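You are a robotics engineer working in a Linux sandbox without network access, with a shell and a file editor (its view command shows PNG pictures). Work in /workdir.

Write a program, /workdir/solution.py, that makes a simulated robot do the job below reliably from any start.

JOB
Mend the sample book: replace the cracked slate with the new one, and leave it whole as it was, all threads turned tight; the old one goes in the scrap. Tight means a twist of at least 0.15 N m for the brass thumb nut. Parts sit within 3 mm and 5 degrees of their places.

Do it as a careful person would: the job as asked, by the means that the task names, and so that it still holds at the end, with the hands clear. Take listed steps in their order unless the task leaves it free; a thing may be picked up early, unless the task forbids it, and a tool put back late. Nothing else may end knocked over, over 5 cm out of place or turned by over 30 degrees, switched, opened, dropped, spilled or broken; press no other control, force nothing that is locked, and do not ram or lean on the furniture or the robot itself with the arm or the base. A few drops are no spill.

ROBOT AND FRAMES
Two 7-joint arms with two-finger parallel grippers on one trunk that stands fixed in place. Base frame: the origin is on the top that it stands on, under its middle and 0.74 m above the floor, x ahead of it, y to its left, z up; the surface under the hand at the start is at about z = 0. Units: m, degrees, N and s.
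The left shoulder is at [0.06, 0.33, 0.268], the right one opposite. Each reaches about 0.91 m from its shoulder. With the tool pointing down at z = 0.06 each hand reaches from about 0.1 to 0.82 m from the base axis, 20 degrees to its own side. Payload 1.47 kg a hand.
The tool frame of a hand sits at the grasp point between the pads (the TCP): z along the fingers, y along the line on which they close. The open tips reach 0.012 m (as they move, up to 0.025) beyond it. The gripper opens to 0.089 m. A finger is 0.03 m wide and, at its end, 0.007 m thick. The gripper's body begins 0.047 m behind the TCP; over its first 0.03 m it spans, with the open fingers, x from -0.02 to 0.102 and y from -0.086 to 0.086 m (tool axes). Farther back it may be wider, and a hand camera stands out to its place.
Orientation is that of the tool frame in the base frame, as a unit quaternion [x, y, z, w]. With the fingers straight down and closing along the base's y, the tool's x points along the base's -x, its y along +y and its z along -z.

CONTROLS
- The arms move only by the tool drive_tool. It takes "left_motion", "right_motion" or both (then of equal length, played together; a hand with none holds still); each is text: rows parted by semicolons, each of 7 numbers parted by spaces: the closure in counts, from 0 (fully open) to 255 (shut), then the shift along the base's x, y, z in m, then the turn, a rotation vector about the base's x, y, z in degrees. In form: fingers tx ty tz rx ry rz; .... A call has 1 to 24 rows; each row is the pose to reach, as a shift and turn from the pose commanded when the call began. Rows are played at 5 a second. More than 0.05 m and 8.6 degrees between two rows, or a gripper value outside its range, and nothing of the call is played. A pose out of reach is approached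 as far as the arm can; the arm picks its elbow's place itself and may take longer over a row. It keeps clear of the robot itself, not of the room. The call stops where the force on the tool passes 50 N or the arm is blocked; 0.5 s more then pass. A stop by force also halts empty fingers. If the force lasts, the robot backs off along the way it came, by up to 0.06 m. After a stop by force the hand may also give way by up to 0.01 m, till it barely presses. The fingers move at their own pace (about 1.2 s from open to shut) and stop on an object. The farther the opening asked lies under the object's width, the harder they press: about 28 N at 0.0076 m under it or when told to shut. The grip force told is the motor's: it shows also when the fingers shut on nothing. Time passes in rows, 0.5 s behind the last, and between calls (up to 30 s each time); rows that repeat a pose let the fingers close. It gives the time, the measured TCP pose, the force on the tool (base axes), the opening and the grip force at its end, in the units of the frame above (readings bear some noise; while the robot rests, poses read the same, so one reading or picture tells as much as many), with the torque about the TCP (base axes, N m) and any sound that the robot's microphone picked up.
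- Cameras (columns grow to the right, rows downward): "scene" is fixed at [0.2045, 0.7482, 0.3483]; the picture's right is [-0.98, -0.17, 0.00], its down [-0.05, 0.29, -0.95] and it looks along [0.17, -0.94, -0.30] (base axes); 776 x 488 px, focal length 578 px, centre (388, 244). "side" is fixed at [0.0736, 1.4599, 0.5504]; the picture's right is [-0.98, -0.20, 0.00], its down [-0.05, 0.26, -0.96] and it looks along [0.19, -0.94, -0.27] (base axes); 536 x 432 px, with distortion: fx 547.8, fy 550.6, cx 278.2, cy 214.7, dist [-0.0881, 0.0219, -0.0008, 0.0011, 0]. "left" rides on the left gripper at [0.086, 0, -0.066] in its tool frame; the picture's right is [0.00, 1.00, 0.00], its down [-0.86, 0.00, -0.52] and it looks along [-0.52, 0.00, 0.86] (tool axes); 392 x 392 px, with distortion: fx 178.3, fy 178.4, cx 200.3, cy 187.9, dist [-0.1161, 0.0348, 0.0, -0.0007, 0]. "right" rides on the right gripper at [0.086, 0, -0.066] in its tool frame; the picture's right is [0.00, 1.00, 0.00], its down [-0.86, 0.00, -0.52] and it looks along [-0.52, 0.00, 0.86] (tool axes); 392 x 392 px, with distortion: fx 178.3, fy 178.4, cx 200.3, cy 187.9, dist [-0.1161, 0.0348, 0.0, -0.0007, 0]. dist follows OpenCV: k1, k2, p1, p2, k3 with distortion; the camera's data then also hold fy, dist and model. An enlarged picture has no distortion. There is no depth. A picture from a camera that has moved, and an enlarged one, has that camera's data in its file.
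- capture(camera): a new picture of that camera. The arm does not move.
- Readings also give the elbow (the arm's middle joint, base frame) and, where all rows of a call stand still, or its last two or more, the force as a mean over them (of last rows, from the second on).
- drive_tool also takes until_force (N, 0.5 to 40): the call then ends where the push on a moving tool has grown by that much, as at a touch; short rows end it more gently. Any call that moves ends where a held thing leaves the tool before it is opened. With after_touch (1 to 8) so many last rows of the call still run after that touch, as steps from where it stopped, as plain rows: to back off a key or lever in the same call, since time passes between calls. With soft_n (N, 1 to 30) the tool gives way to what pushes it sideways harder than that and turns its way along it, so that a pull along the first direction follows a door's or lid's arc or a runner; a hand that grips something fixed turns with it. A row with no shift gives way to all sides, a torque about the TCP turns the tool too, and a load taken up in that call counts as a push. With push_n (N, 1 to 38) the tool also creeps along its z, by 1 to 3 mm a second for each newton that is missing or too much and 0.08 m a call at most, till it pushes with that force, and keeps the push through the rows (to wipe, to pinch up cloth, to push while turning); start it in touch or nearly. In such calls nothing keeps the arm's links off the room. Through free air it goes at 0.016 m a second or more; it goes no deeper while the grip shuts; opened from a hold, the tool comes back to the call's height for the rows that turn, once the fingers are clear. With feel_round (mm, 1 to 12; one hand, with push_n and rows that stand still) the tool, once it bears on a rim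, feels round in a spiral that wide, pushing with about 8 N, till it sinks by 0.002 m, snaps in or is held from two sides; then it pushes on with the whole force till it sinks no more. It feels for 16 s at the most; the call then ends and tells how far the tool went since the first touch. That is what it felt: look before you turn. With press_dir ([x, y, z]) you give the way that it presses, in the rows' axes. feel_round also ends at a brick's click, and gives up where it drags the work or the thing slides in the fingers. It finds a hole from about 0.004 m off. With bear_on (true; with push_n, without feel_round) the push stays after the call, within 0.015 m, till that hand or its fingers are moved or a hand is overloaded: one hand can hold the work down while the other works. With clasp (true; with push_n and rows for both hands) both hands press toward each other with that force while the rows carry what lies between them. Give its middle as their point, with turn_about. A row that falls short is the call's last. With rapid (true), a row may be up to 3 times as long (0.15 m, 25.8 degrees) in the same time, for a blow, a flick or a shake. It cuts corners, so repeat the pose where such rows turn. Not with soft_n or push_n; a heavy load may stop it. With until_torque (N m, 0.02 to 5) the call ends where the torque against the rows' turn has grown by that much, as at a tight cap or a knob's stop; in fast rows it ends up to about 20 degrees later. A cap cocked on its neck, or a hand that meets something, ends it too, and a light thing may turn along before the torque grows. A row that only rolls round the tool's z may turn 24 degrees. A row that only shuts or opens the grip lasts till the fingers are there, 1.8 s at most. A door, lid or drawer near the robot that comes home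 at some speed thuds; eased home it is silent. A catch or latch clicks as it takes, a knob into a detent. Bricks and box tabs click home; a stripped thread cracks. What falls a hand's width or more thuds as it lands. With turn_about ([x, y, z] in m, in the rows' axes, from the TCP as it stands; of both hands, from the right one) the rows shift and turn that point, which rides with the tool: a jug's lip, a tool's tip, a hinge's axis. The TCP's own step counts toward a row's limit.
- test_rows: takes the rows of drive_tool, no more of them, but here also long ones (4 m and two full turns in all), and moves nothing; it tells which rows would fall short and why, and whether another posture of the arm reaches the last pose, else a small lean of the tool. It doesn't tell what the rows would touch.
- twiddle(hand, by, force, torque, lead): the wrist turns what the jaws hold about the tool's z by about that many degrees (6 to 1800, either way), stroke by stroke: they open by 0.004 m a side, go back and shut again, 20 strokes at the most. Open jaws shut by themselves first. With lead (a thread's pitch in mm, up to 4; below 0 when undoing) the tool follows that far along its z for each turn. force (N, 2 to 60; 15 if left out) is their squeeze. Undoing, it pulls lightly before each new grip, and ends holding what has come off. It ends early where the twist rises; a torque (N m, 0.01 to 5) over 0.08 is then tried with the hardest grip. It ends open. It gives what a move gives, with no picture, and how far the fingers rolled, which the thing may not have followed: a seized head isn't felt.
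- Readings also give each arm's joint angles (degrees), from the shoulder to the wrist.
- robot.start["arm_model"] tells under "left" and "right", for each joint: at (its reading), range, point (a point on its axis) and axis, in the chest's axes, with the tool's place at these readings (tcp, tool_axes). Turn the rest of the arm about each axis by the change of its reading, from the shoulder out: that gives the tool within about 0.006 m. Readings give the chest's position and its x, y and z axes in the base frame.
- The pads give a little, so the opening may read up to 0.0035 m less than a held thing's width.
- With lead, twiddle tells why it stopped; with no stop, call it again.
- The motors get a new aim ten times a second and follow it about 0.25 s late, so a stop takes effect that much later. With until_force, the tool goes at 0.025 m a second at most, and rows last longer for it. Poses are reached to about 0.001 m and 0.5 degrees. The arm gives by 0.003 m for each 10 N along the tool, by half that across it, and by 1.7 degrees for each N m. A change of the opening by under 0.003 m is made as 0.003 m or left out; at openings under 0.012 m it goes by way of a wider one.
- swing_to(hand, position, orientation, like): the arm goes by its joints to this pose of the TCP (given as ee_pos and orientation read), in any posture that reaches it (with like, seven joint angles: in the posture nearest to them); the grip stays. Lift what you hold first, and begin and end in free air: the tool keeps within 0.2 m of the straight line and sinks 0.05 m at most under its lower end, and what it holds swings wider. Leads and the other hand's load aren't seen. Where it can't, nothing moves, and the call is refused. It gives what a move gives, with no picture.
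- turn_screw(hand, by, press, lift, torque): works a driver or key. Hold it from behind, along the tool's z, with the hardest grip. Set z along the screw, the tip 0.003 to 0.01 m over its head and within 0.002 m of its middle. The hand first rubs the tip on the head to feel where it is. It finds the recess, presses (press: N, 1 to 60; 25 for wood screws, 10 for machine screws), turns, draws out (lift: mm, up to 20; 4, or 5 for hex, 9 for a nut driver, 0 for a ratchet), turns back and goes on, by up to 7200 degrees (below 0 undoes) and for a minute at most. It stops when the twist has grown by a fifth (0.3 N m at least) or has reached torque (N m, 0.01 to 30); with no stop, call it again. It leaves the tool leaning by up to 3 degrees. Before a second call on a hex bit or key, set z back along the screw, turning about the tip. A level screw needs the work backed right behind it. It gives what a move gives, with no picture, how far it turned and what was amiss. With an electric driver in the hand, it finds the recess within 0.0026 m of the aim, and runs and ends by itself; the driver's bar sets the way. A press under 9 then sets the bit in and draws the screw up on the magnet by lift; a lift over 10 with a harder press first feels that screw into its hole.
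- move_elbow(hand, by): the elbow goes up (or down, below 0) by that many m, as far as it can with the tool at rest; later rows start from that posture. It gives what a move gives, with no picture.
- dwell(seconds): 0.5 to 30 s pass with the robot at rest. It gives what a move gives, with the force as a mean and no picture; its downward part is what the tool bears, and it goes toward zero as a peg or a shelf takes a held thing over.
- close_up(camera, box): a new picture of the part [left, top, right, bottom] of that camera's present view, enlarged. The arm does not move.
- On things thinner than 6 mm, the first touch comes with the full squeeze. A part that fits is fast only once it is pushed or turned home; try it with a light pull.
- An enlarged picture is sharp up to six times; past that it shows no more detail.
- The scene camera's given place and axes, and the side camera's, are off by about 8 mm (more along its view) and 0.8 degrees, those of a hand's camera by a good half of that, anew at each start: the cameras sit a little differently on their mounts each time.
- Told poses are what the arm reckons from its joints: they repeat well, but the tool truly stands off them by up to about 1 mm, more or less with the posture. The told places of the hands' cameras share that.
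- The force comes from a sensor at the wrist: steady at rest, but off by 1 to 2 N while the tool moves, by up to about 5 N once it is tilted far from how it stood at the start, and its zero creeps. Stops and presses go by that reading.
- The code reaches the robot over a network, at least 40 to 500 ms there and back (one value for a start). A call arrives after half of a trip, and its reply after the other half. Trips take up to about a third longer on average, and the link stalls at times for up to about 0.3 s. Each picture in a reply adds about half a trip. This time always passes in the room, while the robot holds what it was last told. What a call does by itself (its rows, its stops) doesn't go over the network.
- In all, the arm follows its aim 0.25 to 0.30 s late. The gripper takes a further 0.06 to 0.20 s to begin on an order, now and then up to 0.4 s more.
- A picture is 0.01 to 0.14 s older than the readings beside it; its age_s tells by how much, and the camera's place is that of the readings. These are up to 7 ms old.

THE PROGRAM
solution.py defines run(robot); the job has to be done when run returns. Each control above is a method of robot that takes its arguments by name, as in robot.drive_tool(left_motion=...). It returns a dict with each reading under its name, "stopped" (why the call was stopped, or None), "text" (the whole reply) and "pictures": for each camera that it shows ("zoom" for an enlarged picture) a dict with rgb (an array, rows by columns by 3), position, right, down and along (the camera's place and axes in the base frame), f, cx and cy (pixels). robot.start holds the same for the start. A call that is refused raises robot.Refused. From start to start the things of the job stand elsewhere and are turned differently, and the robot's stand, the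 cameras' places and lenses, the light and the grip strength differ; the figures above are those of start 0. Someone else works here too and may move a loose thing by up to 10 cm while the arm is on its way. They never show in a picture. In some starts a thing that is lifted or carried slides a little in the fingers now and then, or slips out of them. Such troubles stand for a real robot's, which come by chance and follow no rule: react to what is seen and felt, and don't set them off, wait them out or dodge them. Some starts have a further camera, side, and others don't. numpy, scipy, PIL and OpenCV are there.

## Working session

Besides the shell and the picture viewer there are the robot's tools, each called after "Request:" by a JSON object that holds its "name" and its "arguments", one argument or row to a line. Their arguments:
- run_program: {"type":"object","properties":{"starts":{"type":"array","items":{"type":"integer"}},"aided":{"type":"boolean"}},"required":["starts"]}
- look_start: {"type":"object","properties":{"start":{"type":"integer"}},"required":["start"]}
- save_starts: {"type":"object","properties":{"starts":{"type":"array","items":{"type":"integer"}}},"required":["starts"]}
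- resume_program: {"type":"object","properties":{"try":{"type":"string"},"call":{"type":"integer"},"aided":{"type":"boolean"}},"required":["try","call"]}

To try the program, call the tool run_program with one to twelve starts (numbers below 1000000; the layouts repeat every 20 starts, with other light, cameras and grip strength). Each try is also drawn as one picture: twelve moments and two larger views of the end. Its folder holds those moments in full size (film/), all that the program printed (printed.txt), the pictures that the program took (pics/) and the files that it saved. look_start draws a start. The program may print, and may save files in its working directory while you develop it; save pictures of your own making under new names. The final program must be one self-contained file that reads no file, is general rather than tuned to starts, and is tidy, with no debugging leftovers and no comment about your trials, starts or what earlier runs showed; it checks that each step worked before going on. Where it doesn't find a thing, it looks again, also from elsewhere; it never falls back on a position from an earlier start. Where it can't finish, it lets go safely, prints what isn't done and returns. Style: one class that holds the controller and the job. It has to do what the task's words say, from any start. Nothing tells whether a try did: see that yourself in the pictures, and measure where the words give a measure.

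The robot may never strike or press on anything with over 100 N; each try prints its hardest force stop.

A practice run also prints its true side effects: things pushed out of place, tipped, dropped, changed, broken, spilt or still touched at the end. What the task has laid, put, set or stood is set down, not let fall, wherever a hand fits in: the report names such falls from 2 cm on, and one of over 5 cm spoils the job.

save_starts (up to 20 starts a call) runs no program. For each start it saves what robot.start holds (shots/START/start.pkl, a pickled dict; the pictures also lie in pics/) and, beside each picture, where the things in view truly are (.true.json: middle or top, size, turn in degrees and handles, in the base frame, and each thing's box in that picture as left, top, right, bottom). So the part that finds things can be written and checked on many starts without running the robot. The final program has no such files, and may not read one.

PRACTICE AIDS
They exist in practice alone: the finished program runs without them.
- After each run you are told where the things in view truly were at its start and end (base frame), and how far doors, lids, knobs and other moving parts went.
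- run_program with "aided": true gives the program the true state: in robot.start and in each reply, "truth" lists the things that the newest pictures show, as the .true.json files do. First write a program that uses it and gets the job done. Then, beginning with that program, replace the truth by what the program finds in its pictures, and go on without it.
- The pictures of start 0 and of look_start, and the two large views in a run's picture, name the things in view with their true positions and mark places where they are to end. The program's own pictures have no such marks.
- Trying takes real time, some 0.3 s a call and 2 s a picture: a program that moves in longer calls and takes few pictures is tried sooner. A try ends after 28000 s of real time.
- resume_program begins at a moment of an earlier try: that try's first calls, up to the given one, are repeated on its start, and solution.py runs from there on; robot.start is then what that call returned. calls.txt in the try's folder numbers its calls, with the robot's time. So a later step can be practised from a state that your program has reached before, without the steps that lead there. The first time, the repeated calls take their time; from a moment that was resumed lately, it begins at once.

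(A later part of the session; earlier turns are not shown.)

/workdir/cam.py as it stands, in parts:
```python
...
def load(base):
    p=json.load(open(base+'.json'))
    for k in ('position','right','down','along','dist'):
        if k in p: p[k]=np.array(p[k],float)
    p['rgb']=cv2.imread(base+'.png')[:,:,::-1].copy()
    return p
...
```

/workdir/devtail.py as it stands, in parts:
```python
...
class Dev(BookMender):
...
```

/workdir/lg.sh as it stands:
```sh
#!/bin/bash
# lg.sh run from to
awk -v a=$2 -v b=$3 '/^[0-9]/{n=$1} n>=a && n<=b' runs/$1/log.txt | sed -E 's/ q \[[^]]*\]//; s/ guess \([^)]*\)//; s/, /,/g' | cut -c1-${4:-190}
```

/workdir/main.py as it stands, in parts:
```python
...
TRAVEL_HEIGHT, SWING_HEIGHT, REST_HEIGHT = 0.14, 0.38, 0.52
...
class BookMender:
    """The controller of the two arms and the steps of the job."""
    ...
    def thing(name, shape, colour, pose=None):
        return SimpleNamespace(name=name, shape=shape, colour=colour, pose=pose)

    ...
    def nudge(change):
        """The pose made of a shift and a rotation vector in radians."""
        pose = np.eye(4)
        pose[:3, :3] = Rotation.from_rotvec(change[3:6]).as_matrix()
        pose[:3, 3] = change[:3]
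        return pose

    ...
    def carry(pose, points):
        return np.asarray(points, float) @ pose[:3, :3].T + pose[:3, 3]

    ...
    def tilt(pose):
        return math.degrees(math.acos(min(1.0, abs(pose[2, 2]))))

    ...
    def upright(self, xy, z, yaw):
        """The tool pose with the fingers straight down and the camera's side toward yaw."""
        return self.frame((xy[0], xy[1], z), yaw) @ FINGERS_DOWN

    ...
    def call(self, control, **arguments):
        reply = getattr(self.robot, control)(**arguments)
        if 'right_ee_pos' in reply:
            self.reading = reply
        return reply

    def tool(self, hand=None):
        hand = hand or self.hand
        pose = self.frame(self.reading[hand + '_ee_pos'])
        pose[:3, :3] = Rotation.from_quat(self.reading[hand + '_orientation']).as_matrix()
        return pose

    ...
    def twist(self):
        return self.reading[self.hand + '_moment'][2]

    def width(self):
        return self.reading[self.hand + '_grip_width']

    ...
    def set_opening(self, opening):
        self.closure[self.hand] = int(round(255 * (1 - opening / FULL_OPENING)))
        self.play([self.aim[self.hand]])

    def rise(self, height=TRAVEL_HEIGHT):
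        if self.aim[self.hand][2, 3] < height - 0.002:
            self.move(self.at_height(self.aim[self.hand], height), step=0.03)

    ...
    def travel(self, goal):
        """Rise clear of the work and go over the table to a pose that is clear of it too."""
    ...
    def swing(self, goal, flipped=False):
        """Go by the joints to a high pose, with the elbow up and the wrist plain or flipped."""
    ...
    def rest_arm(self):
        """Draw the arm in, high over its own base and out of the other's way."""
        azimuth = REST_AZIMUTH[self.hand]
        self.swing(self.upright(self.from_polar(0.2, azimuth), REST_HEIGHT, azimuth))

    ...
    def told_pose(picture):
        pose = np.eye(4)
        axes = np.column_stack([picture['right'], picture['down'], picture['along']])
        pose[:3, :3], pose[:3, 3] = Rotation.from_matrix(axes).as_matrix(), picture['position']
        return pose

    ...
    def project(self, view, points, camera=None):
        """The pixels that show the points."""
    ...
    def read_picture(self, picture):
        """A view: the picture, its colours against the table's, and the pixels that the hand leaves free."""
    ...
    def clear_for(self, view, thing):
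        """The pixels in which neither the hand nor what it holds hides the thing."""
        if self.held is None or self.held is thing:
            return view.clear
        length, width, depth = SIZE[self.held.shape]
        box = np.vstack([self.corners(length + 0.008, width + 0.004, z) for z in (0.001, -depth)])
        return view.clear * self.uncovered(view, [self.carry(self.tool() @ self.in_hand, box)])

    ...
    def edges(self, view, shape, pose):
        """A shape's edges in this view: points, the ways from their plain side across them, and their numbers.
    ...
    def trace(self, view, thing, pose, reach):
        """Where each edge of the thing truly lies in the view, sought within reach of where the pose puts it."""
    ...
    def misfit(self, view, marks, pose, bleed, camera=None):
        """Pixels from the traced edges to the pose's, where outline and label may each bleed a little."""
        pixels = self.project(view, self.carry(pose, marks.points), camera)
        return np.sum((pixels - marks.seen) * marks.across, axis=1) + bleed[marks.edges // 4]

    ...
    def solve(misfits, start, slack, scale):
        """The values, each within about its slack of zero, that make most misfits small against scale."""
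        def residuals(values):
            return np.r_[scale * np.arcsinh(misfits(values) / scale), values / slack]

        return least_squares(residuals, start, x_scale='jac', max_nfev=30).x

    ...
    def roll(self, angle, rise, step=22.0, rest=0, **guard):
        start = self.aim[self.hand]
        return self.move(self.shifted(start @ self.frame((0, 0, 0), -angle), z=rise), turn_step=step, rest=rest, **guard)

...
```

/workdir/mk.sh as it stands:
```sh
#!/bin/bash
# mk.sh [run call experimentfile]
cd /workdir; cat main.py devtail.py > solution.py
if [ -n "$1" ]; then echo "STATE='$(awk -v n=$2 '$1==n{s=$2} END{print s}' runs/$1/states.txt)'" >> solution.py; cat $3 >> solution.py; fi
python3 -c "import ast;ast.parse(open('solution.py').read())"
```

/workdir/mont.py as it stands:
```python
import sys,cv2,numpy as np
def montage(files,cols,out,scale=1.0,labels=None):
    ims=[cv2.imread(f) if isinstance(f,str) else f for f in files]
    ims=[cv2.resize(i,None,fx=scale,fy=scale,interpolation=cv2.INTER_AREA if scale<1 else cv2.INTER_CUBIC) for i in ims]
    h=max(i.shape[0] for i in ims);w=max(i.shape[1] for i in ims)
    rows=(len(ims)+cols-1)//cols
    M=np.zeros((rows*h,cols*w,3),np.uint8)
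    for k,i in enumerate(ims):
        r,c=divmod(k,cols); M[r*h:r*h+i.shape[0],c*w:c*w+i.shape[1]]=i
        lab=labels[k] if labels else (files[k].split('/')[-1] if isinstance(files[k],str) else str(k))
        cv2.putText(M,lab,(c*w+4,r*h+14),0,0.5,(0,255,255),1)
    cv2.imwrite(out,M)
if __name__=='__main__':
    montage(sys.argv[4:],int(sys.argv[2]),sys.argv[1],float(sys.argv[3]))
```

View /workdir/runs/018_start14/film.png

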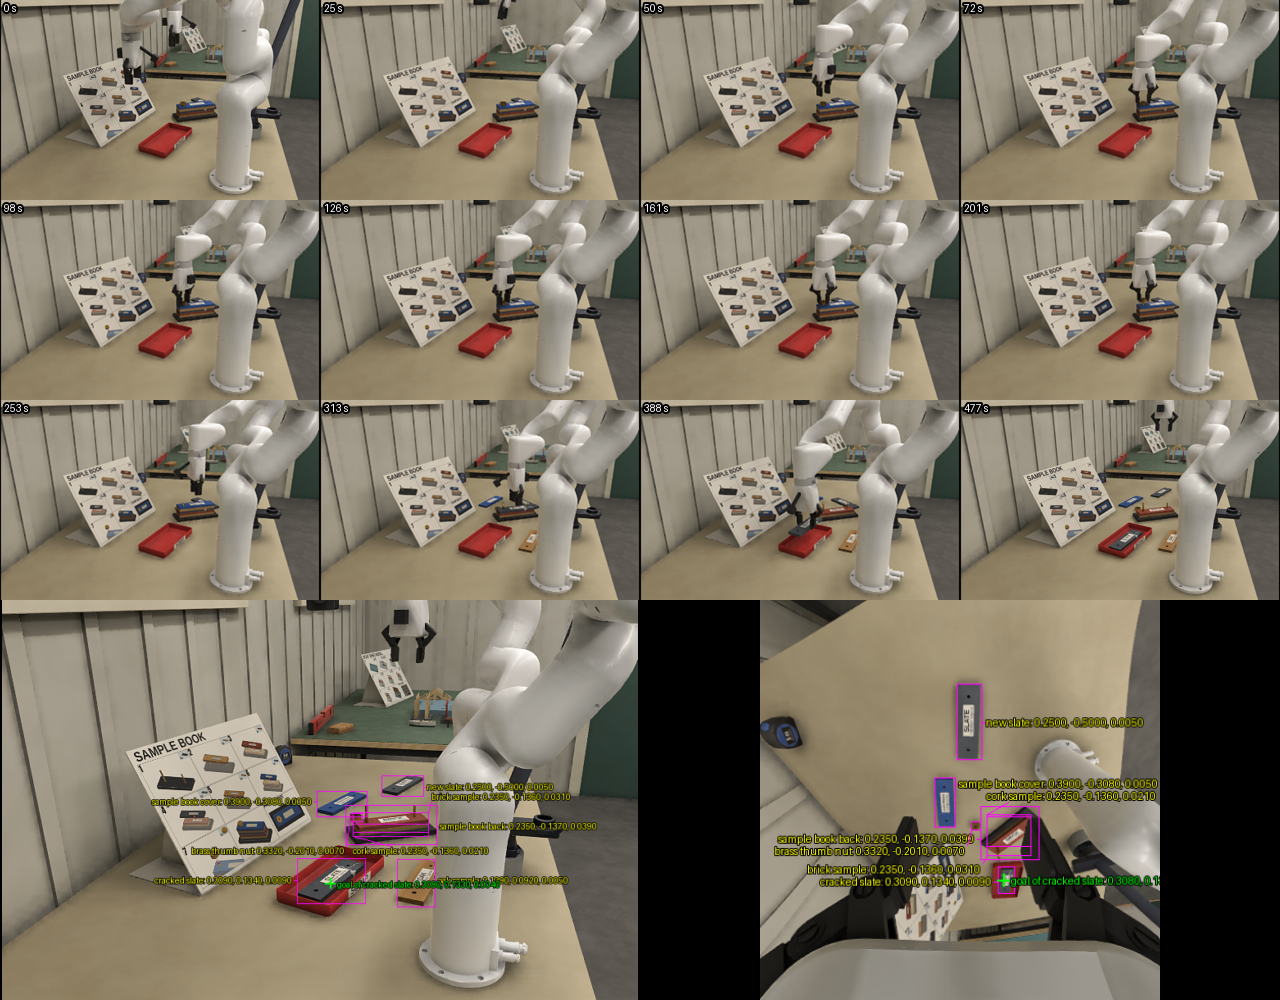

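```bash
cd /workdir && for r in 0 9 13 14; do echo == $r; grep -B1 "in hand" runs/018_start$r/log.txt | grep -v "^--" | paste - - | sed -E 's/guess.*in hand//; s/\([^)]*\)//' | cut -c1-100; done; ./lg.sh 018_start0 1 30 | grep "fit\|TROU\|mount" | head -20
```

```text
== 0
   fit 18 thumb nut   True (-0.6 -0.1 -13.0 y-0.00 t0.00,0.00)
   fit 22 cover   True (-0.6 -0.2 -14.3 y179.84 t0.00,0.00)
   fit 26 sample   True (-0.2 -0.6 -14.5 y179.88 t0.00,0.00)
   fit 34 cracked slate   True (0.2 -0.0 -14.0 y-179.96 t0.00,0.00)
   fit 37 new slate   True (-0.0 -0.9 -14.4 y179.98 t0.00,0.00)
   fit 40 new slate   True (-0.3 -0.2 -14.5 y179.86 t0.00,0.00)
   fit 44 sample   True (0.2 -0.1 -14.8 y179.94 t0.00,0.00)
   fit 48 cover   True (-0.1 -0.4 -14.5 y179.99 t0.00,0.00)
   fit 50 cover   True (-0.3 -0.3 -14.4 y179.99 t0.00,0.00)
   fit 52 cover   True (-0.3 0.2 -14.4 y-179.99 t0.00,0.00)
   fit 56 thumb nut   True (1.2 0.1 -12.8 y92.84 t0.00,0.00)
== 9
   fit 10 thumb nut   True (-2.0 0.7 -14.2 y0.00 t0.00,0.00)
   fit 14 cover   True (-0.4 -0.1 -14.5 y179.92 t0.00,0.00)
   fit 18 sample   True (0.0 -0.3 -14.8 y179.89 t0.00,0.00)
   fit 23 cracked slate   True (0.2 -0.2 -14.3 y179.97 t0.00,0.00)
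== 13
   fit 10 thumb nut   True (-1.0 -0.5 -15.5 y0.00 t0.00,0.00)
   fit 14 cover   True (0.7 -0.1 -14.1 y-179.76 t0.00,0.00)
   fit 18 sample   True (0.5 -0.1 -14.6 y-179.99 t0.00,0.00)
   fit 23 cracked slate   True (-0.1 -0.4 -14.8 y-179.94 t0.00,0.00)
   fit 27 new slate   True (0.7 -0.5 -14.0 y179.92 t0.00,0.00)
   fit 31 sample   True (0.1 0.2 -14.1 y179.92 t0.00,0.00)
   fit 35 cover   True (1.0 -0.3 -14.2 y179.78 t0.00,0.00)
   fit 39 thumb nut   True (-0.1 -0.4 -12.8 y107.07 t0.00,0.00)
== 14
   fit 21 thumb nut None  False 
   fit 26 cover   True (0.7 -0.3 -14.5 y179.70 t0.00,0.00)
   fit 30 sample   True (0.5 -0.3 -14.7 y179.93 t0.00,0.00)
   fit 61 cracked slate   True (0.5 0.5 -12.3 y179.81 t-1.29,1.19)
   fit 67 new slate   True (-0.5 -1.2 -14.4 y-0.12 t0.00,0.00)
   fit 1 cover (386.9 -144.5 74.1 y-132.08 t0.03,-0.06) truth [0.387,-0.143,0.061] -132.0 0
   fit 2 new slate (276.8 -375.4 16.3 y157.09 t0.41,0.24) truth [0.276,-0.373,0.005] 157.0 0
   fit 3 scrap tray (357.9 163.6 32.4 y73.38 t0.00,0.00) truth [0.359,0.162,0.013] -107.0 0
   fit 4 cover (386.9 -146.3 73.8 y-132.13 t-0.14,-0.04) truth [0.387,-0.143,0.061] -132.0 0
   fit 5 cover None truth [0.387,-0.143,0.061] -132.0 0
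   fit 6 cover None truth [0.387,-0.143,0.061] -132.0 0
   fit 7 cover (387.1 -144.5 73.8 y-132.09 t0.09,0.06) truth [0.387,-0.143,0.061] -132.0 0
   TROUBLE the book was not where it had been
   fit 8 cover (386.9 -146.7 73.8 y-132.13 t-0.13,-0.05) truth [0.387,-0.143,0.061] -132.0 0
   fit 9 cover None truth [0.387,-0.143,0.061] -132.0 0
   fit 10 cover None truth [0.387,-0.143,0.061] -132.0 0
   fit 11 cover (386.8 -144.9 73.8 y-132.08 t0.13,0.00) truth [0.387,-0.143,0.061] -132.0 0
   TROUBLE the book was not where it had been
   fit 12 cover (387.0 -146.1 74.0 y-132.04 t0.04,-0.02) truth [0.387,-0.143,0.061] -132.0 0
   fit 13 cover (388.4 -145.6 73.9 y-132.09 t-0.06,-0.28) truth [0.387,-0.143,0.061] -132.0 0
```

```bash
cd /workdir && awk '/fit 46 /{p=1} p' runs/018_start0/log.txt | sed -E "s/ q \[[^]]*\]//; s/ guess \([^)]*\)//; s/, /,/g; s/ M \[[^]]*\]//" | grep -v state | head -34 | cut -c1-130; grep -A22 "fit 52 " runs/018_start0/log.txt | sed -E "s/ q \[[^]]*\]//; s/ guess \([^)]*\)//; s/, /,/g; s/ M \[[^]]*\]//" | cut -c1-130 | head -12; grep "fit 49\|fit 51\|mount" runs/018_start0/log.txt | cut -c1-100; python3 mont.py v/m.png 4 0.8 runs/018_start0/fit005.jpg runs/018_start0/fit013.jpg runs/018_start9/fit02[67].jpg
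```

```text
   fit 46 cover (219.0 -70.6 9.8 y-110.23 t0.23,-0.09) truth [0.219,-0.07,0.005] -110.0 0
286 535s set_opening<lower_open_hand r (218.2 -71.0 140.1 y69.48 t-0.04,0.25) F [0.2,-0.0,-0.2] w66.0 
287 537s lower_open_hand<pick r (217.9 -70.2 54.7 y69.64 t0.13,-0.19) F [0.1,-0.2,-0.2] w66.0 
288 539s lower_open_hand<pick r (218.5 -70.4 24.2 y69.64 t0.13,-0.19) F [0.1,-0.2,-0.2] w66.0 
289 541s set_opening<close_on r (218.6 -70.5 24.4 y69.48 t0.22,-0.12) F [0.1,-0.1,0.0] w50.1 
290 542s pick<step r (218.6 -70.4 26.3 y69.64 t0.07,-0.09) F [0.0,0.1,-0.8] w50.1 
291 544s pick<step r (218.4 -70.6 34.8 y69.64 t0.22,-0.12) F [-0.1,-0.1,-1.0] w50.1 
292 545s rise<pick r (217.7 -70.6 140.2 y69.48 t0.13,-0.19) F [0.2,-0.7,-1.4] w50.1 
293 547s travel<locate_past_load r (303.5 -102.2 139.6 y47.54 t0.05,-0.10) F [0.2,0.1,-1.0] w50.1 
   fit 47 sample (386.1 -143.7 55.8 y-132.26 t0.00,0.05) truth [0.386,-0.144,0.051] -132.0 0
295 550s travel<line_up r (385.9 -143.7 114.3 y47.13 t0.36,0.03) F [0.1,0.1,-0.8] w50.1 
   fit 48 cover (386.2 -144.0 99.8 y-132.88 t-0.09,0.00) truth [0.386,-0.144,0.095] -133.0 0
   in hand True (-0.1 -0.4 -14.5 y179.99 t0.00,0.00)
   probe (385.9 -143.4 80.4 y47.75 t0.00,0.00) 24.2..19.0
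297 552s probe<probe r (385.9 -143.8 104.6 y47.54 t0.26,-0.01) F [0.2,-0.1,-0.9] w50.1 
298 554s probe<probe r (385.3 -144.0 103.3 y47.54 t0.26,-0.01) F [0.0,0.2,-0.9] w50.1 
299 556s probe<probe r (385.3 -143.7 102.1 y47.54 t0.26,-0.01) F [-0.1,-0.1,-0.8] w50.1 
300 557s probe<probe r (385.3 -143.8 101.0 y47.54 t0.26,-0.01) F [0.0,-0.1,-0.8] w50.1 
301 559s probe<probe r (385.4 -143.8 99.8 y47.54 t0.26,-0.01) F [0.6,-0.0,-1.1] w50.1 
   ->19.0 None
   probe (385.9 -143.4 80.4 y47.75 t0.00,0.00) 11.0..5.8
302 561s probe<probe r (385.3 -143.8 91.2 y47.54 t0.26,-0.01) F [0.1,-0.1,-1.1] w50.1 
303 563s probe<probe r (385.4 -143.8 89.8 y47.54 t0.26,-0.01) F [-0.0,-0.2,-1.1] w50.1 
304 565s probe<probe r (385.4 -143.6 88.8 y47.54 t0.26,-0.01) F [-0.1,-0.4,-0.9] w50.1 
305 566s probe<probe r (385.8 -143.5 88.3 y47.54 t0.51,-0.02) F [0.2,-0.2,0.7] w50.1 
   ->7.1 [ 0.1  -0.12  1.85]
306 567s feed_over<thread_plate r (385.3 -143.8 90.9 y47.65 t0.15,-0.06) F [-0.2,-0.2,-1.2] w50.1 
   probe (385.4 -142.9 80.4 y47.03 t0.00,0.00) 11.0..5.8
307 569s probe<probe r (384.7 -143.0 90.9 y46.67 t0.26,-0.01) F [1.4,-0.9,-1.0] w50.1 
308 571s probe<probe r (384.8 -143.1 89.9 y46.67 t0.26,-0.01) F [0.8,-0.8,-0.9] w50.1 
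309 572s probe<probe r (384.9 -143.1 89.6 y46.77 t0.11,0.05) F [0.1,-0.1,1.4] w50.1 
   ->8.4 [-1.3   0.82  2.38]
310 574s feed_over<thread_plate r (384.8 -143.3 91.0 y46.77 t0.26,-0.01) F [0.7,0.1,-1.3] w50.1 
   probe (385.1 -142.8 80.4 y46.75 t0.00,0.00) 11.0..5.8
   fit 52 cover (385.7 -144.0 99.9 y-132.44 t0.05,-0.05) truth [0.386,-0.144,0.095] -132.0 0
   in hand True (-0.3 0.2 -14.4 y-179.99 t0.00,0.00)
   probe (386.4 -143.9 80.3 y47.78 t0.00,0.00) 24.2..19.0
416 738s probe<probe r (385.7 -143.7 104.4 y47.54 t0.26,-0.01) F [0.2,-0.2,-0.6] w50.1 
417 740s probe<probe r (385.9 -143.9 103.5 y47.54 t0.26,-0.01) F [0.1,-0.2,-0.6] w50.1 
418 742s probe<probe r (385.9 -143.7 101.8 y47.54 t0.26,-0.01) F [-0.4,-0.2,-0.6] w50.1 
419 743s probe<probe r (385.9 -143.8 100.7 y47.54 t0.26,-0.01) F [-0.3,-0.2,-0.7] w50.1 
420 745s probe<probe r (385.9 -143.8 99.3 y47.54 t0.26,-0.01) F [-0.3,0.1,-1.0] w50.1 
   ->19.0 None
   probe (386.4 -143.9 80.3 y47.78 t0.00,0.00) 11.0..5.8
421 747s probe<probe r (385.8 -143.8 91.2 y47.54 t0.26,-0.01) F [-0.1,0.1,-0.6] w50.1 
422 749s probe<probe r (385.6 -143.7 90.1 y47.54 t0.26,-0.01) F [0.1,-0.0,-0.7] w50.1 
   mount [-1.2 -2.5  7.9] [-0.09 -0.21  0.13] (386.4 -143.4 66.0 y-132.27 t0.00,0.00)
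   fit 49 sample (386.3 -143.8 55.7 y-132.28 t0.01,0.06) guess (386.1 -143.7 55.8 y-132.26 t-0.00,0.
   fit 51 sample (386.1 -143.9 55.6 y-132.20 t-0.01,0.05) guess (386.3 -143.8 55.8 y-132.28 t-0.00,0
509 943s roll<screw_on r (426.1 -99.3 93.9 y34.69 t-0.18,0.18) F [-0.1, 0.0, -0.2] M [-0.01, -0.07, 
```

View /workdir/v/m.png

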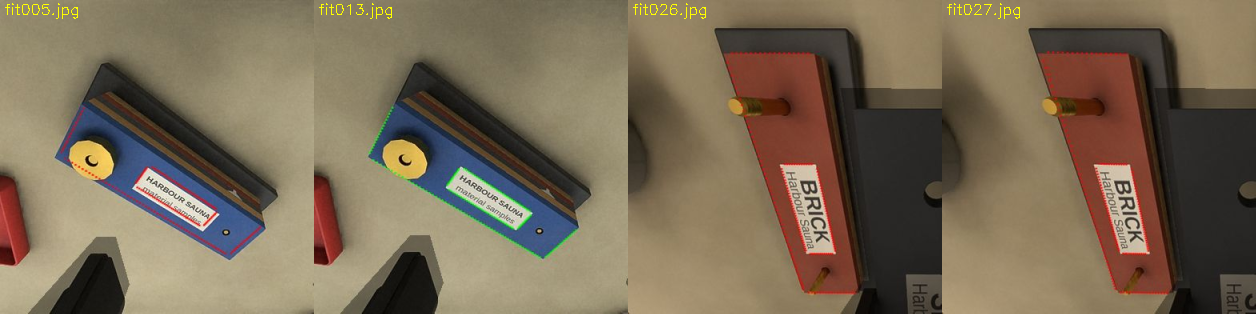

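```bash
cd /workdir && awk '/fit 48 /{p=1} /fit 49 /{p=0} p' runs/018_start0/log.txt | grep -B1 "   ->" | grep -v "^--" | paste - - | sed -E "s/ q \[[^]]*\]//; s/, /,/g; s/probe<probe r//; s/w50.1//" | cut -c1-140; awk '/fit 52 /{p=1} /fit 53 /{p=0} p' runs/018_start0/log.txt | sed -E "s/ q \[[^]]*\]//; s/, /,/g; s/probe<probe r//; s/w50.1//" | cut -c1-120 | sed -n 10,24p
```

```text
301 559s  (385.4 -143.8 99.8 y47.54 t0.26,-0.01) F [0.6,-0.0,-1.1] M [-0.03,0.0,0.0]  	   ->19.0 None
305 566s  (385.8 -143.5 88.3 y47.54 t0.51,-0.02) F [0.2,-0.2,0.7] M [0.05,-0.08,0.05]  	   ->7.1 [ 0.1  -0.12  1.85]
309 572s  (384.9 -143.1 89.6 y46.77 t0.11,0.05) F [0.1,-0.1,1.4] M [-0.1,0.07,-0.01]  	   ->8.4 [-1.3   0.82  2.38]
313 579s  (384.8 -143.3 89.5 y46.52 t-0.05,0.11) F [0.5,-0.0,1.4] M [-0.13,0.02,0.07]  	   ->8.4 [0.28 0.11 2.45]
318 586s  (386.3 -143.9 88.4 y48.16 t0.47,0.08) F [-0.1,-0.3,1.6] M [0.15,-0.13,0.01]  	   ->7.1 [-0.13 -0.08  2.56]
322 593s  (384.8 -142.2 89.7 y46.01 t-0.11,-0.04) F [-0.3,0.0,1.6] M [-0.14,0.08,0.03]  	   ->8.4 [-0.19  0.06  2.44]
326 599s  (387.1 -144.3 89.5 y48.93 t0.00,0.00) F [0.2,0.2,0.9] M [-0.09,0.02,0.04]  	   ->8.4 [0.43 0.32 1.98]
330 605s  (387.2 -144.5 89.6 y48.93 t0.00,0.00) F [-0.2,0.2,0.6] M [-0.08,-0.03,0.03]  	   ->8.4 [0.16 0.37 1.82]
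334 611s  (383.8 -141.9 89.4 y45.18 t-0.11,-0.04) F [0.2,0.2,1.5] M [-0.12,0.08,0.0]  	   ->8.4 [0.33 0.25 2.81]
338 618s  (387.6 -144.9 89.1 y49.54 t-0.10,-0.05) F [-0.2,0.1,1.6] M [-0.1,0.06,0.03]  	   ->8.4 [0.05 0.04 2.39]
   probe (386.4 -143.9 80.3 y47.78 t0.00,0.00) 11.0..5.8
421 747s  (385.8 -143.8 91.2 y47.54 t0.26,-0.01) F [-0.1,0.1,-0.6] M [0.0,-0.04,0.05]  
422 749s  (385.6 -143.7 90.1 y47.54 t0.26,-0.01) F [0.1,-0.0,-0.7] M [-0.02,-0.02,0.05]  
423 750s  (385.6 -143.9 88.9 y47.54 t0.26,-0.01) F [-0.1,0.2,-0.6] M [-0.04,-0.03,0.06]  
424 752s  (385.6 -143.9 87.5 y47.65 t0.26,-0.01) F [0.3,-0.1,-0.9] M [-0.02,-0.04,0.08]  
425 754s  (385.7 -143.7 86.0 y47.54 t0.26,-0.01) F [0.2,-0.0,-0.7] M [-0.03,0.0,0.06]  
   ->5.8 None
426 755s thread_plate<step r (385.9 -143.8 83.9 y47.54 t0.26,-0.01) F [0.2,-0.1,-1.2] M [-0.01,0.01,0.05]  
427 757s thread_plate<step r (385.8 -143.7 80.4 y47.54 t0.30,-0.12) F [-0.1,-0.1,-0.1] M [0.0,-0.01,0.05]  {'stopped': "
428 759s set_opening<let_go r (385.8 -143.7 80.4 y47.54 t0.30,-0.12) F [-0.2,-0.1,-0.5] M [-0.01,-0.05,0.05] w66.0 
429 760s let_go<thread_plate r (385.9 -144.1 105.6 y47.54 t0.30,-0.12) F [-0.1,-0.1,-0.6] M [-0.01,-0.03,0.05] w66.0 
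430 762s rise<let_go r (385.6 -144.3 140.3 y47.65 t0.36,0.03) F [-0.1,0.0,-0.5] M [-0.03,-0.02,0.05] w66.0 
   state 430
```

```bash
cd /workdir && cat t4.py | head -40; ls runs/018_start9/pics/*.png | sed 's/.*\///' | tr '\n' ' '; cat runs/018_start9/pics/$(ls runs/018_start9/pics | grep zoom.json | head -1) | head -c 600; ./lg.sh 018_start9 178 187 150
```

```text
import sys,pickle,json,glob,time,numpy as np,cv2,types
import main,cam
from main import *
np.set_printoptions(precision=4,suppress=True,linewidth=200)
def mk(s):
    r=types.SimpleNamespace(start=pickle.load(open(f'shots/{s}/start.pkl','rb')))
    return BookMender(r)
def view(m,base,width=0.0888):
    p=cam.load(base); T=m.told_pose(p)@np.linalg.inv(m.bracket['right'])
    m.reading=dict(m.reading); m.reading['right_ee_pos']=T[:3,3]; m.reading['right_orientation']=Rotation.from_matrix(T[:3,:3]).as_quat(); m.reading['right_grip_width']=width
    return m.read_picture(p)
def draw(m,v,thing,pose):
    im=cv2.resize(np.uint8(v.rgb[...,::-1]*(0.6+0.4*v.clear[...,None])),None,fx=2,fy=2,interpolation=cv2.INTER_CUBIC)
    if pose is not None:
        mk_=m.trace(v,thing,pose,0.002)
        for p in mk_.seen: cv2.circle(im,tuple(int(round((x*2+.5)*16)) for x in p),20,(0,255,0),-1,cv2.LINE_AA,4)
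        for p in m.project(v,m.carry(pose,m.edges(v,thing.shape,pose)[0])): cv2.circle(im,tuple(int(round((x*2+.5)*16)) for x in p),10,(0,0,255),-1,cv2.LINE_AA,4)
    return im
def show(m,p): return None if p is None else (np.round(p[:3,3]*1000,1).tolist(),round(m.yaw(p),2),round(m.tilt(p),2))
if __name__=='__main__':
  for s in (4,8,9,13,14,18):
    m=mk(s); T=json.load(open(f'runs/014_start{s}/truth.json'))
    fs=sorted(glob.glob(f'runs/014_start{s}/pics/0*_right.png'))[1:4]
    print('==',s,[(T[n]['centre'],T[n]['yaw']) for n in ('sample book cover','new slate','scrap tray')])
    for f in fs[1:2]:
        v=view(m,f[:-4]); t=time.time()
        for th,h in ((m.cover,.066),(m.new_slate,.01),(m.tray,.026)):
            c=m.candidates(v,th,np.array([0.33,-0.17]),0.52,h,3); print('  ',th.name,[show(m,p) for p in c])
            if c and th is m.cover: m.cover.pose=c[0]
        print(time.time()-t)
    for f in sorted(glob.glob(f'runs/014_start{s}/pics/0*_zoom.png')):
        v=view(m,f[:-4]); t=time.time(); p=m.measure(v,m.cover,m.cover.pose); print(f[-12:],show(m,p),round(time.time()-t,2))
000_left.png 000_right.png 000_scene.png 000_side.png 006_right.png 007_zoom.png 009_zoom.png 010_zoom.png 013_right.png 016_right.png 019_zoom.png 021_zoom.png 024_zoom.png 026_zoom.png 029_zoom.png 031_zoom.png 135_zoom.png 144_zoom.png 146_zoom.png 147_zoom.png 157_zoom.png 165_zoom.png 167_zoom.png 168_zoom.png 178_zoom.png 186_zoom.png 189_zoom.png 190_zoom.png 200_zoom.png 202_zoom.png 207_zoom.png 210_zoom.png 219_zoom.png 222_right.png 223_zoom.png 225_zoom.png 227_right.png 232_zoom.png 242_zoom.png 244_right.png 246_right.png 247_zoom.png 249_zoom.png 252_right.png 254_right.png 255_zoom.png 257_zoom.png 259_right.png 262_right.png 263_zoom.png 265_zoom.png 267_right.png 269_right.png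 270_zoom.png 273_zoom.png 275_right.png 277_right.png 278_zoom.png 280_zoom.png 285_zoom.png 286_right.png 288_right.png 289_zoom.png 290_zoom.png 291_zoom.png 293_zoom.png 294_right.png 303_zoom.png 305_zoom.png 314_zoom.png 317_right.png 319_right.png 320_zoom.png 322_zoom.png 324_right.png 326_right.png 327_zoom.png 330_zoom.png 332_right.png 334_right.png 335_zoom.png 337_zoom.png {"position": [0.4337, -0.17, 0.5216], "right": [0.002, -1.0, 0.0026], "down": [-0.9338, -0.001, 0.3579], "along": [-0.3579, -0.0032, -0.9338], "f": 817.7, "cx": 328.0, "cy": 74.0, "age_s": 0.115}178 331s pick<step r (359.2 -35.6 25.8 y-0.92 t0.23,-0.12) F [-0.1,-0.5,-2.5] M [0.07,-0.01,0.0] w49.9 
179 332s pick<step r (359.6 -35.3 35.5 y-0.92 t0.34,-0.23) F [0.3,-0.3,-2.2] M [0.04,0.03,0.0] w49.9 
180 334s rise<pick r (359.2 -36.4 140.4 y-0.92 t0.23,-0.12) F [0.2,-0.3,-3.0] M [0.04,0.02,0.0] w49.9 
   state 180
181 337s travel<locate_past_load r (251.2 -129.8 140.2 y77.02 t-0.09,-0.07) F [0.3,0.0,-2.6] M [0.0,0.04,-0.01] w49.9 
   fit 26 sample None truth [0.4,0.121,0.005] -120.0 0
   fit 27 sample None truth [0.4,0.121,0.005] -120.0 0
183 342s travel<search r (359.9 -169.6 439.6 y0.00 t10.16,0.00) F [0.2,-0.1,-2.8] M [0.0,0.02,0.0] w49.9 
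   fit 28 sample (400.5 110.6 25.0 y-118.86 t2.69,1.73) truth [0.4,0.121,0.005] -120.0 0
186 349s travel<locate_past_load r (310.2 132.3 139.7 y61.08 t0.12,-0.20) F [0.2,-0.3,-2.8] M [0.03,0.02,-0.01] w49.9 
   fit 29 sample None truth [0.4,0.121,0.005] -120.0 0
   fit 30 sample None truth [0.4,0.121,0.005] -120.0 0
```

```bash
cd /workdir && python3 - <<'EOF'
import pickle
s=pickle.load(open('shots/18/start.pkl','rb'))
print(s['arm_model']['right']['range'], s['arm_model']['left']['range'])
print({k:v for k,v in s['arm_model']['right'].items() if k!='range'})
EOF
cat > x1.py <<'EOF'
def experiment(d):
    s=d
    s.hand='left'; s.rise(SWING_HEIGHT); s.hand='right'; s.rise(SWING_HEIGHT); s.rest_arm(); s.hand='left'
    s.swing(s.upright((0.3,0.0),0.38,-60))
    s.travel(s.upright((0.3,-0.05),0.16,-60))
    def test(xy,z,yaw):
        st=s.aim['left']; g=s.upright(xy,z,yaw); dy=yaw-s.yaw(st)
        rows=['0 0 0 0 0 0 %.1f'%(dy*k/2) for k in (1,2)]+['0 %.4f %.4f %.4f 0 0 %.1f'%(*(g-st)[:3,3],dy)]
        try: r=s.robot.test_rows(left_motion=';'.join(rows)); return r['text'][-330:].replace('\n',' | ')
        except Exception as e: return str(e)
    print(s.robot.start['right_joint angles'],s.reading['right_joint angles'],s.reading['right_elbow'])
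    for xy,z,yaw in [((0.217,-0.287),0.07,-81),((0.217,-0.287),0.07,99),((0.217,-0.287),0.14,-81),((0.217,-0.287),0.14,99),((0.207,-0.228),0.094,-90),((0.207,-0.228),0.094,-30),((0.207,-0.228),0.094,60),((0.193,-0.188),0.07,-93),((0.193,-0.188),0.07,87),((0.193,-0.188),0.14,-93)]:
        print(xy,z,yaw,test(xy,z,yaw))
def run(robot):
    experiment(Dev(robot))
EOF
cat main.py devtail.py x1.py > solution.py
```

```text
[[-175.0, 175.0], [-116.0, 118.0], [-175.0, 175.0], [-3.0, 181.0], [-175.0, 175.0], [-95.0, 178.0], [-175.0, 175.0]] [[-175.0, 175.0], [-116.0, 118.0], [-175.0, 175.0], [-3.0, 181.0], [-175.0, 175.0], [-95.0, 178.0], [-175.0, 175.0]]
{'at': [-49.42, -41.3, 27.76, 132.8, 17.98, 85.33, 150.67], 'point': [[0.06, -0.33, 0.0], [0.06, -0.33, 0.0], [-0.0658, -0.1831, 0.2201], [-0.0245, -0.1937, 0.2508], [0.29, -0.3432, 0.2962], [0.29, -0.3432, 0.2962], [0.3562, -0.3805, 0.1992]], 'axis': [[0.0, 0.0, 1.0], [0.7595, 0.6505, 0.0], [-0.4294, 0.5013, 0.7512], [0.4444, 0.8414, -0.3075], [0.8686, -0.4887, -0.082], [0.4904, 0.8715, 0.0002], [-0.0003, 0.0004, -1.0]], 'slides': [False, False, False, False, False, False, False], 'tcp': [0.3561, -0.3804, 0.0494], 'tool_axes': [[-1.0, 0.0006, 0.0003], [0.0006, 1.0, 0.0004], [-0.0003, 0.0004, -1.0]]}
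```

Request:
{"name": "run_program", "arguments": {
  "starts": [18],
  "aided": true
}}

```text
start 18: the program ran to its end; ended at 15 s after 15 calls; force stops 0; side effects: none; picture: runs/019_start18/film.png
truly, at the start (base frame, m): sample book back middle [0.217, -0.287, 0.039], turned -81.0 degrees; cork sample middle [0.217, -0.287, 0.021], turned -81.0 degrees; brick sample middle [0.217, -0.287, 0.031], turned -81.0 degrees; new slate middle [0.323, -0.214, 0.005], turned -85.0 degrees; oak sample middle [0.217, -0.287, 0.051], turned -81.0 degrees; sample book cover middle [0.216, -0.287, 0.061], turned -81.0 degrees; brass thumb nut middle [0.207, -0.228, 0.073], turned -81.0 degrees; cracked slate middle [0.217, -0.287, 0.041], turned -81.0 degrees; scrap top [0.318, 0.097, 0.004], turned -93.0 degrees; sample book leaflet middle [0.567, -0.097, 0.133], turned -92.0 degrees; scrap tray middle [0.318, 0.097, 0.013], turned -93.0 degrees
truly, at the end (base frame, m): sample book back middle [0.217, -0.287, 0.039], turned -81.0 degrees; cork sample middle [0.217, -0.287, 0.021], turned -81.0 degrees; brick sample middle [0.217, -0.287, 0.031], turned -81.0 degrees; new slate middle [0.323, -0.214, 0.005], turned -85.0 degrees; oak sample middle [0.217, -0.287, 0.051], turned -81.0 degrees; sample book cover middle [0.216, -0.287, 0.061], turned -81.0 degrees; brass thumb nut middle [0.207, -0.228, 0.073], turned -81.0 degrees; cracked slate middle [0.217, -0.287, 0.041], turned -81.0 degrees; scrap top [0.318, 0.097, 0.004], turned -93.0 degrees; scrap tray middle [0.318, 0.097, 0.013], turned -93.0 degrees; sample book leaflet middle [0.567, -0.097, 0.133], turned -92.0 degrees
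[-49.4, -41.3, 27.8, 132.8, 18.0, 85.3, 150.7] [-57.8, -37.7, -0.9, 98.5, -0.6, 119.2, 1.3] [-0.014, -0.214, 0.5321]
(0.217, -0.287) 0.07 -81 left hand would fall short: row 3 (row 3: the arm would meet the other arm; short by 0.043 m and 0.0 degrees; no clear posture reaches the last pose from here; it does with the tool turned by [-12.0, 9.0, 0.0] degrees about the base axes)
(0.217, -0.287) 0.07 99 left hand would fall short: row 3 (row 3: the arm would meet the other arm; short by 0.026 m and 0.0 degrees; no clear posture reaches the last pose from here; it does with the tool turned by [-2.0, 15.0, 0.0] degrees about the base axes)
(0.217, -0.287) 0.14 -81 left hand would fall short: row 3 (row 3: the arm would meet the other arm; short by 0.039 m and 0.0 degrees; no clear posture reaches the last pose from here)
(0.217, -0.287) 0.14 99 left hand would fall short: row 3 (row 3: the arm would meet the other arm; short by 0.039 m and 0.0 degrees; no clear posture reaches the last pose from here)
(0.207, -0.228) 0.094 -90 every row is in reach
(0.207, -0.228) 0.094 -30 left hand would fall short: row 3 (row 3: the arm would meet the other arm; short by 0.013 m and 0.0 degrees; no clear posture reaches the last pose from here; it does with the tool turned by [-14.0, -4.0, 0.0] degrees about the base axes)
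(0.207, -0.228) 0.094 60 every row is in reach
(0.193, -0.188) 0.07 -93 every row is in reach
(0.193, -0.188) 0.07 87 every row is in reach
(0.193, -0.188) 0.14 -93 left hand would fall short: row 3 (row 3: the arm would meet the other arm; short by 0.004 m and 0.0 degrees; no clear posture reaches the last pose from here; it does with the tool turned by [-10.0, 11.0, 0.0] degrees about the base axes)
```

```bash
cd /workdir && cat > off.py <<'EOF'
import sys,pickle,json,glob,time,zlib,base64,numpy as np,cv2,types
import main,cam
from main import *
np.set_printoptions(precision=4,suppress=True,linewidth=200)
def load(run,n):
    line=[l for l in open(f'runs/{run}/states.txt') if int(l.split()[0])<=n][-1]
    _,d=pickle.loads(zlib.decompress(base64.b64decode(line.split()[1])))
    m=BookMender.__new__(BookMender); m.__dict__.update(d); m.reading=dict(d['last']); return m
def view(m,base,width=None):
    p=cam.load(base); b=m.bracket['right'] if isinstance(m.bracket,dict) else m.bracket
    T=m.told_pose(p)@np.linalg.inv(b)
    m.reading['right_ee_pos']=T[:3,3]; m.reading['right_orientation']=Rotation.from_matrix(T[:3,:3]).as_quat()
    if width: m.reading['right_grip_width']=width
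    return m.read_picture(p)
def draw(m,v,thing,pose,k=2):
    im=cv2.resize(np.uint8(v.rgb[...,::-1]*(0.6+0.4*m.clear_for(v,thing)[...,None])),None,fx=k,fy=k,interpolation=cv2.INTER_CUBIC)
    if pose is not None:
        mk_=m.trace(v,thing,pose,0.002)
        for p in mk_.seen: cv2.circle(im,tuple(int(round((x*k+.5*(k-1))*16)) for x in p),20,(0,255,0),-1,cv2.LINE_AA,4)
        for p in m.project(v,m.carry(pose,m.edges(v,thing.shape,pose)[0])): cv2.circle(im,tuple(int(round((x*k+.5*(k-1))*16)) for x in p),10,(0,0,255),-1,cv2.LINE_AA,4)
    return im
def show(m,p): return None if p is None else (np.round(p[:3,3]*1000,1).tolist(),round(m.yaw(p),2),round(m.tilt(p),2))
EOF
cat > t7.py <<'EOF'
from off import *
m=load('018_start9',180); v=view(m,'runs/018_start9/pics/219_zoom')
th=m.top; g=th.pose; print(show(m,g))
change=np.zeros(8); slack=np.array([1,1,.0005,.0035,.0035,1,.3,.3])
for reach in (0.008,0.005,0.003,0.002):
    marks=m.trace(v,th,g@m.nudge(change),reach)
    change=m.solve(lambda t:m.misfit(v,marks,g@m.nudge(t),t[6:]),change,slack,100*reach)
    good=abs(m.misfit(v,marks,g@m.nudge(change),change[6:]))<1
    print(change,marks.visible,np.bincount(marks.edges,minlength=8),np.bincount(marks.edges[good],minlength=8))
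cv2.imwrite('v/m.png',draw(m,v,th,g@m.nudge(change)))
EOF
python3 t7.py
```

```text
([169.1, -85.2, 35.4], -102.92, 0.0)
[ 0.0004 -0.0007 -0.0004 -0.0063  0.0041  0.0033  1.0004 -0.192 ] [17 17  0 57 12 12 35 35] [17 17  0 57 12 12 35 35] [11 17  0 53 12 12 35 35]
[ 0.0003 -0.0006 -0.0003 -0.0055  0.0031  0.0032  0.8777 -0.1655] [17 17  0 57 12 12 35 35] [17 17  0 57 12 12 35 35] [14 17  0 55 12 12 35 35]
[ 0.0002 -0.0004 -0.0001 -0.0029  0.0023  0.0022  0.4259 -0.1232] [17 17  0 57 12 12 35 35] [17 17  0 57 12 12 35 35] [15 17  0  2 12 12 35 35]
[ 0.0002 -0.0003 -0.     -0.0016  0.0019  0.0016  0.1968 -0.1023] [17 17  0 57 12 12 35 35] [17 17  0 57 12 12 35 35] [15 17  0  2 12 12 35 35]
```

View /workdir/v/m.png

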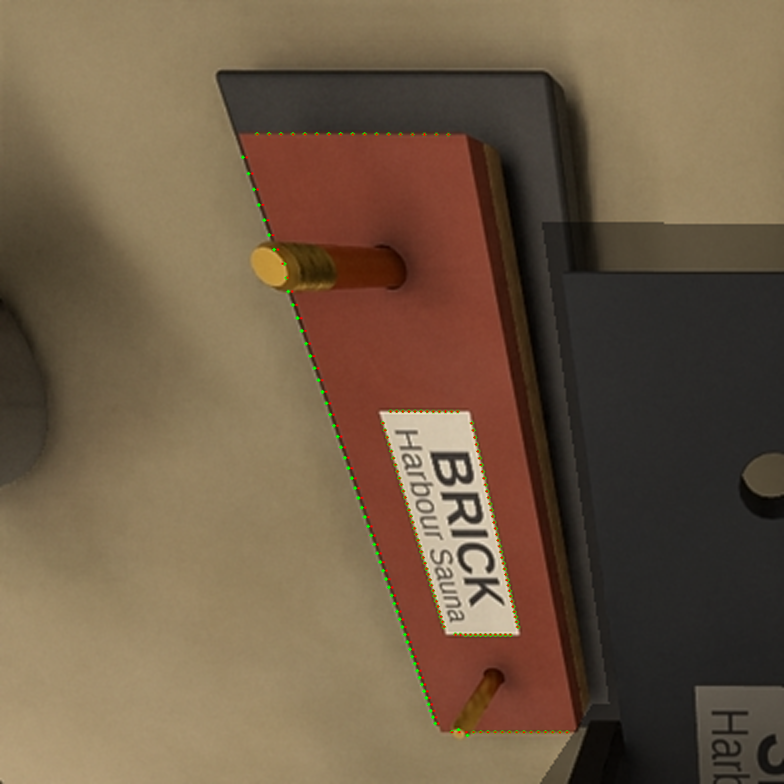

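```bash
cd /workdir && cp main.py main_v1.py && cat > x1.py <<'EOF'
def experiment(s):
    s.aim['right']=s.tool(); s.closure['right']=255; s.held=None
    s.roll(-55.0,-0.0002,step=12.0,rest=2)
    for i in range(26):
        s.roll(-3.0,0.0,rest=1); m=[s.twist()]
        for _ in range(2): s.call('dwell',seconds=0.5); m.append(s.twist())
        y=''
        if i%2==0: s.call('capture',camera='right'); y=s.T['brass thumb nut']['yaw'],s.T['sample book cover']['yaw']
        print('%.1f'%s.yaw(s.tool()),m,s.width(),s.reading['right_gripper_force'],y,s.reading.get('heard',''))
    s.set_opening(0.044); s.rise()
EOF
./mk.sh 018_start13 $(awk '{n=$1} END{print n}' runs/018_start13/states.txt) x1.py
```

```text
(no output)
```

Request:
{"name": "resume_program", "arguments": {
  "try": "018_start13",
  "call": 366,
  "aided": true
}}

```text
start 13: the program ran to its end; ended at 798 s after 94 calls; force stops 0; side effects: none; picture: runs/020_start13/film.png
truly, at the start (base frame, m): sample book back middle [0.356, -0.184, 0.039], turned -78.0 degrees; cork sample middle [0.356, -0.184, 0.021], turned -78.0 degrees; brick sample middle [0.356, -0.184, 0.031], turned -78.0 degrees; new slate middle [0.42, -0.467, 0.005], turned -73.0 degrees; oak sample middle [0.356, -0.184, 0.051], turned -78.0 degrees; sample book cover middle [0.356, -0.184, 0.061], turned -78.0 degrees; brass thumb nut middle [0.344, -0.125, 0.073], turned -78.0 degrees; cracked slate middle [0.356, -0.184, 0.041], turned -78.0 degrees; scrap top [0.178, 0.078, 0.004], turned -72.0 degrees; sample book leaflet middle [0.571, -0.039, 0.133], turned -43.0 degrees
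truly, at the end (base frame, m): sample book back middle [0.357, -0.184, 0.039], turned -78.0 degrees; cork sample middle [0.356, -0.184, 0.021], turned -78.0 degrees; brick sample middle [0.356, -0.184, 0.031], turned -78.0 degrees; new slate middle [0.357, -0.184, 0.041], turned -78.0 degrees; oak sample middle [0.357, -0.184, 0.051], turned -78.0 degrees; sample book cover middle [0.357, -0.185, 0.061], turned -78.0 degrees; brass thumb nut middle [0.344, -0.125, 0.073], turned -17.0 degrees; cracked slate middle [0.176, 0.08, 0.009], turned -72.0 degrees; scrap top [0.178, 0.078, 0.004], turned -72.0 degrees; sample book leaflet middle [0.571, -0.039, 0.133], turned -43.0 degrees; scrap tray middle [0.178, 0.078, 0.013], turned -72.0 degrees
52.6 [0.04, 0.03, 0.02] 0.0276 28.6 (30.0, -77.0) 
49.4 [0.04, 0.02, 0.03] 0.0276 27.9  
46.5 [0.06, 0.02, 0.02] 0.0276 27.8 (24.0, -77.0) 
43.4 [0.05, 0.04, 0.03] 0.0276 27.2  
40.7 [0.05, 0.04, 0.02] 0.0276 27.7 (18.0, -77.0) 
37.6 [0.13, 0.04, 0.04] 0.0276 27.4  
34.4 [0.13, 0.04, 0.03] 0.0276 28.0 (12.0, -77.0) 
31.6 [0.18, 0.1, 0.04] 0.0276 28.1  
28.6 [0.12, 0.09, 0.04] 0.0276 28.2 (6.0, -78.0) 
25.5 [0.27, 0.14, 0.11] 0.0276 27.3  
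22.8 [0.21, 0.08, 0.15] 0.0276 28.1 (0.0, -78.0) 
19.9 [0.23, 0.17, 0.1] 0.0276 28.2  
16.9 [0.28, 0.28, 0.09] 0.0276 27.8 (-5.0, -78.0) 
13.9 [0.4, 0.09, 0.04] 0.028 27.7  
10.7 [0.55, 0.42, 0.26] 0.028 27.3 (-10.0, -78.0) 
8.1 [0.59, 0.2, 0.19] 0.028 28.1  
4.9 [0.49, 0.21, 0.35] 0.0283 27.9 (-15.0, -78.0) 
1.7 [0.47, 0.26, 0.33] 0.0287 28.0  
-0.9 [0.42, 0.31, 0.22] 0.0287 28.0 (-16.0, -78.0) 
-4.4 [0.33, 0.08, 0.07] 0.029 27.6  
-7.1 [0.25, 0.29, 0.25] 0.0297 27.6 (-16.0, -78.0) 
-10.2 [0.27, 0.16, 0.03] 0.0297 27.9  
-13.2 [0.27, 0.18, 0.09] 0.0301 27.7 (-17.0, -78.0) 
-16.3 [0.25, 0.26, 0.24] 0.0301 28.1  
-19.2 [0.18, 0.02, -0.01] 0.0301 27.4 (-17.0, -78.0) 
-22.5 [0.14, 0.01, 0.03] 0.0297 28.3  
calls 392 time 798.1
```

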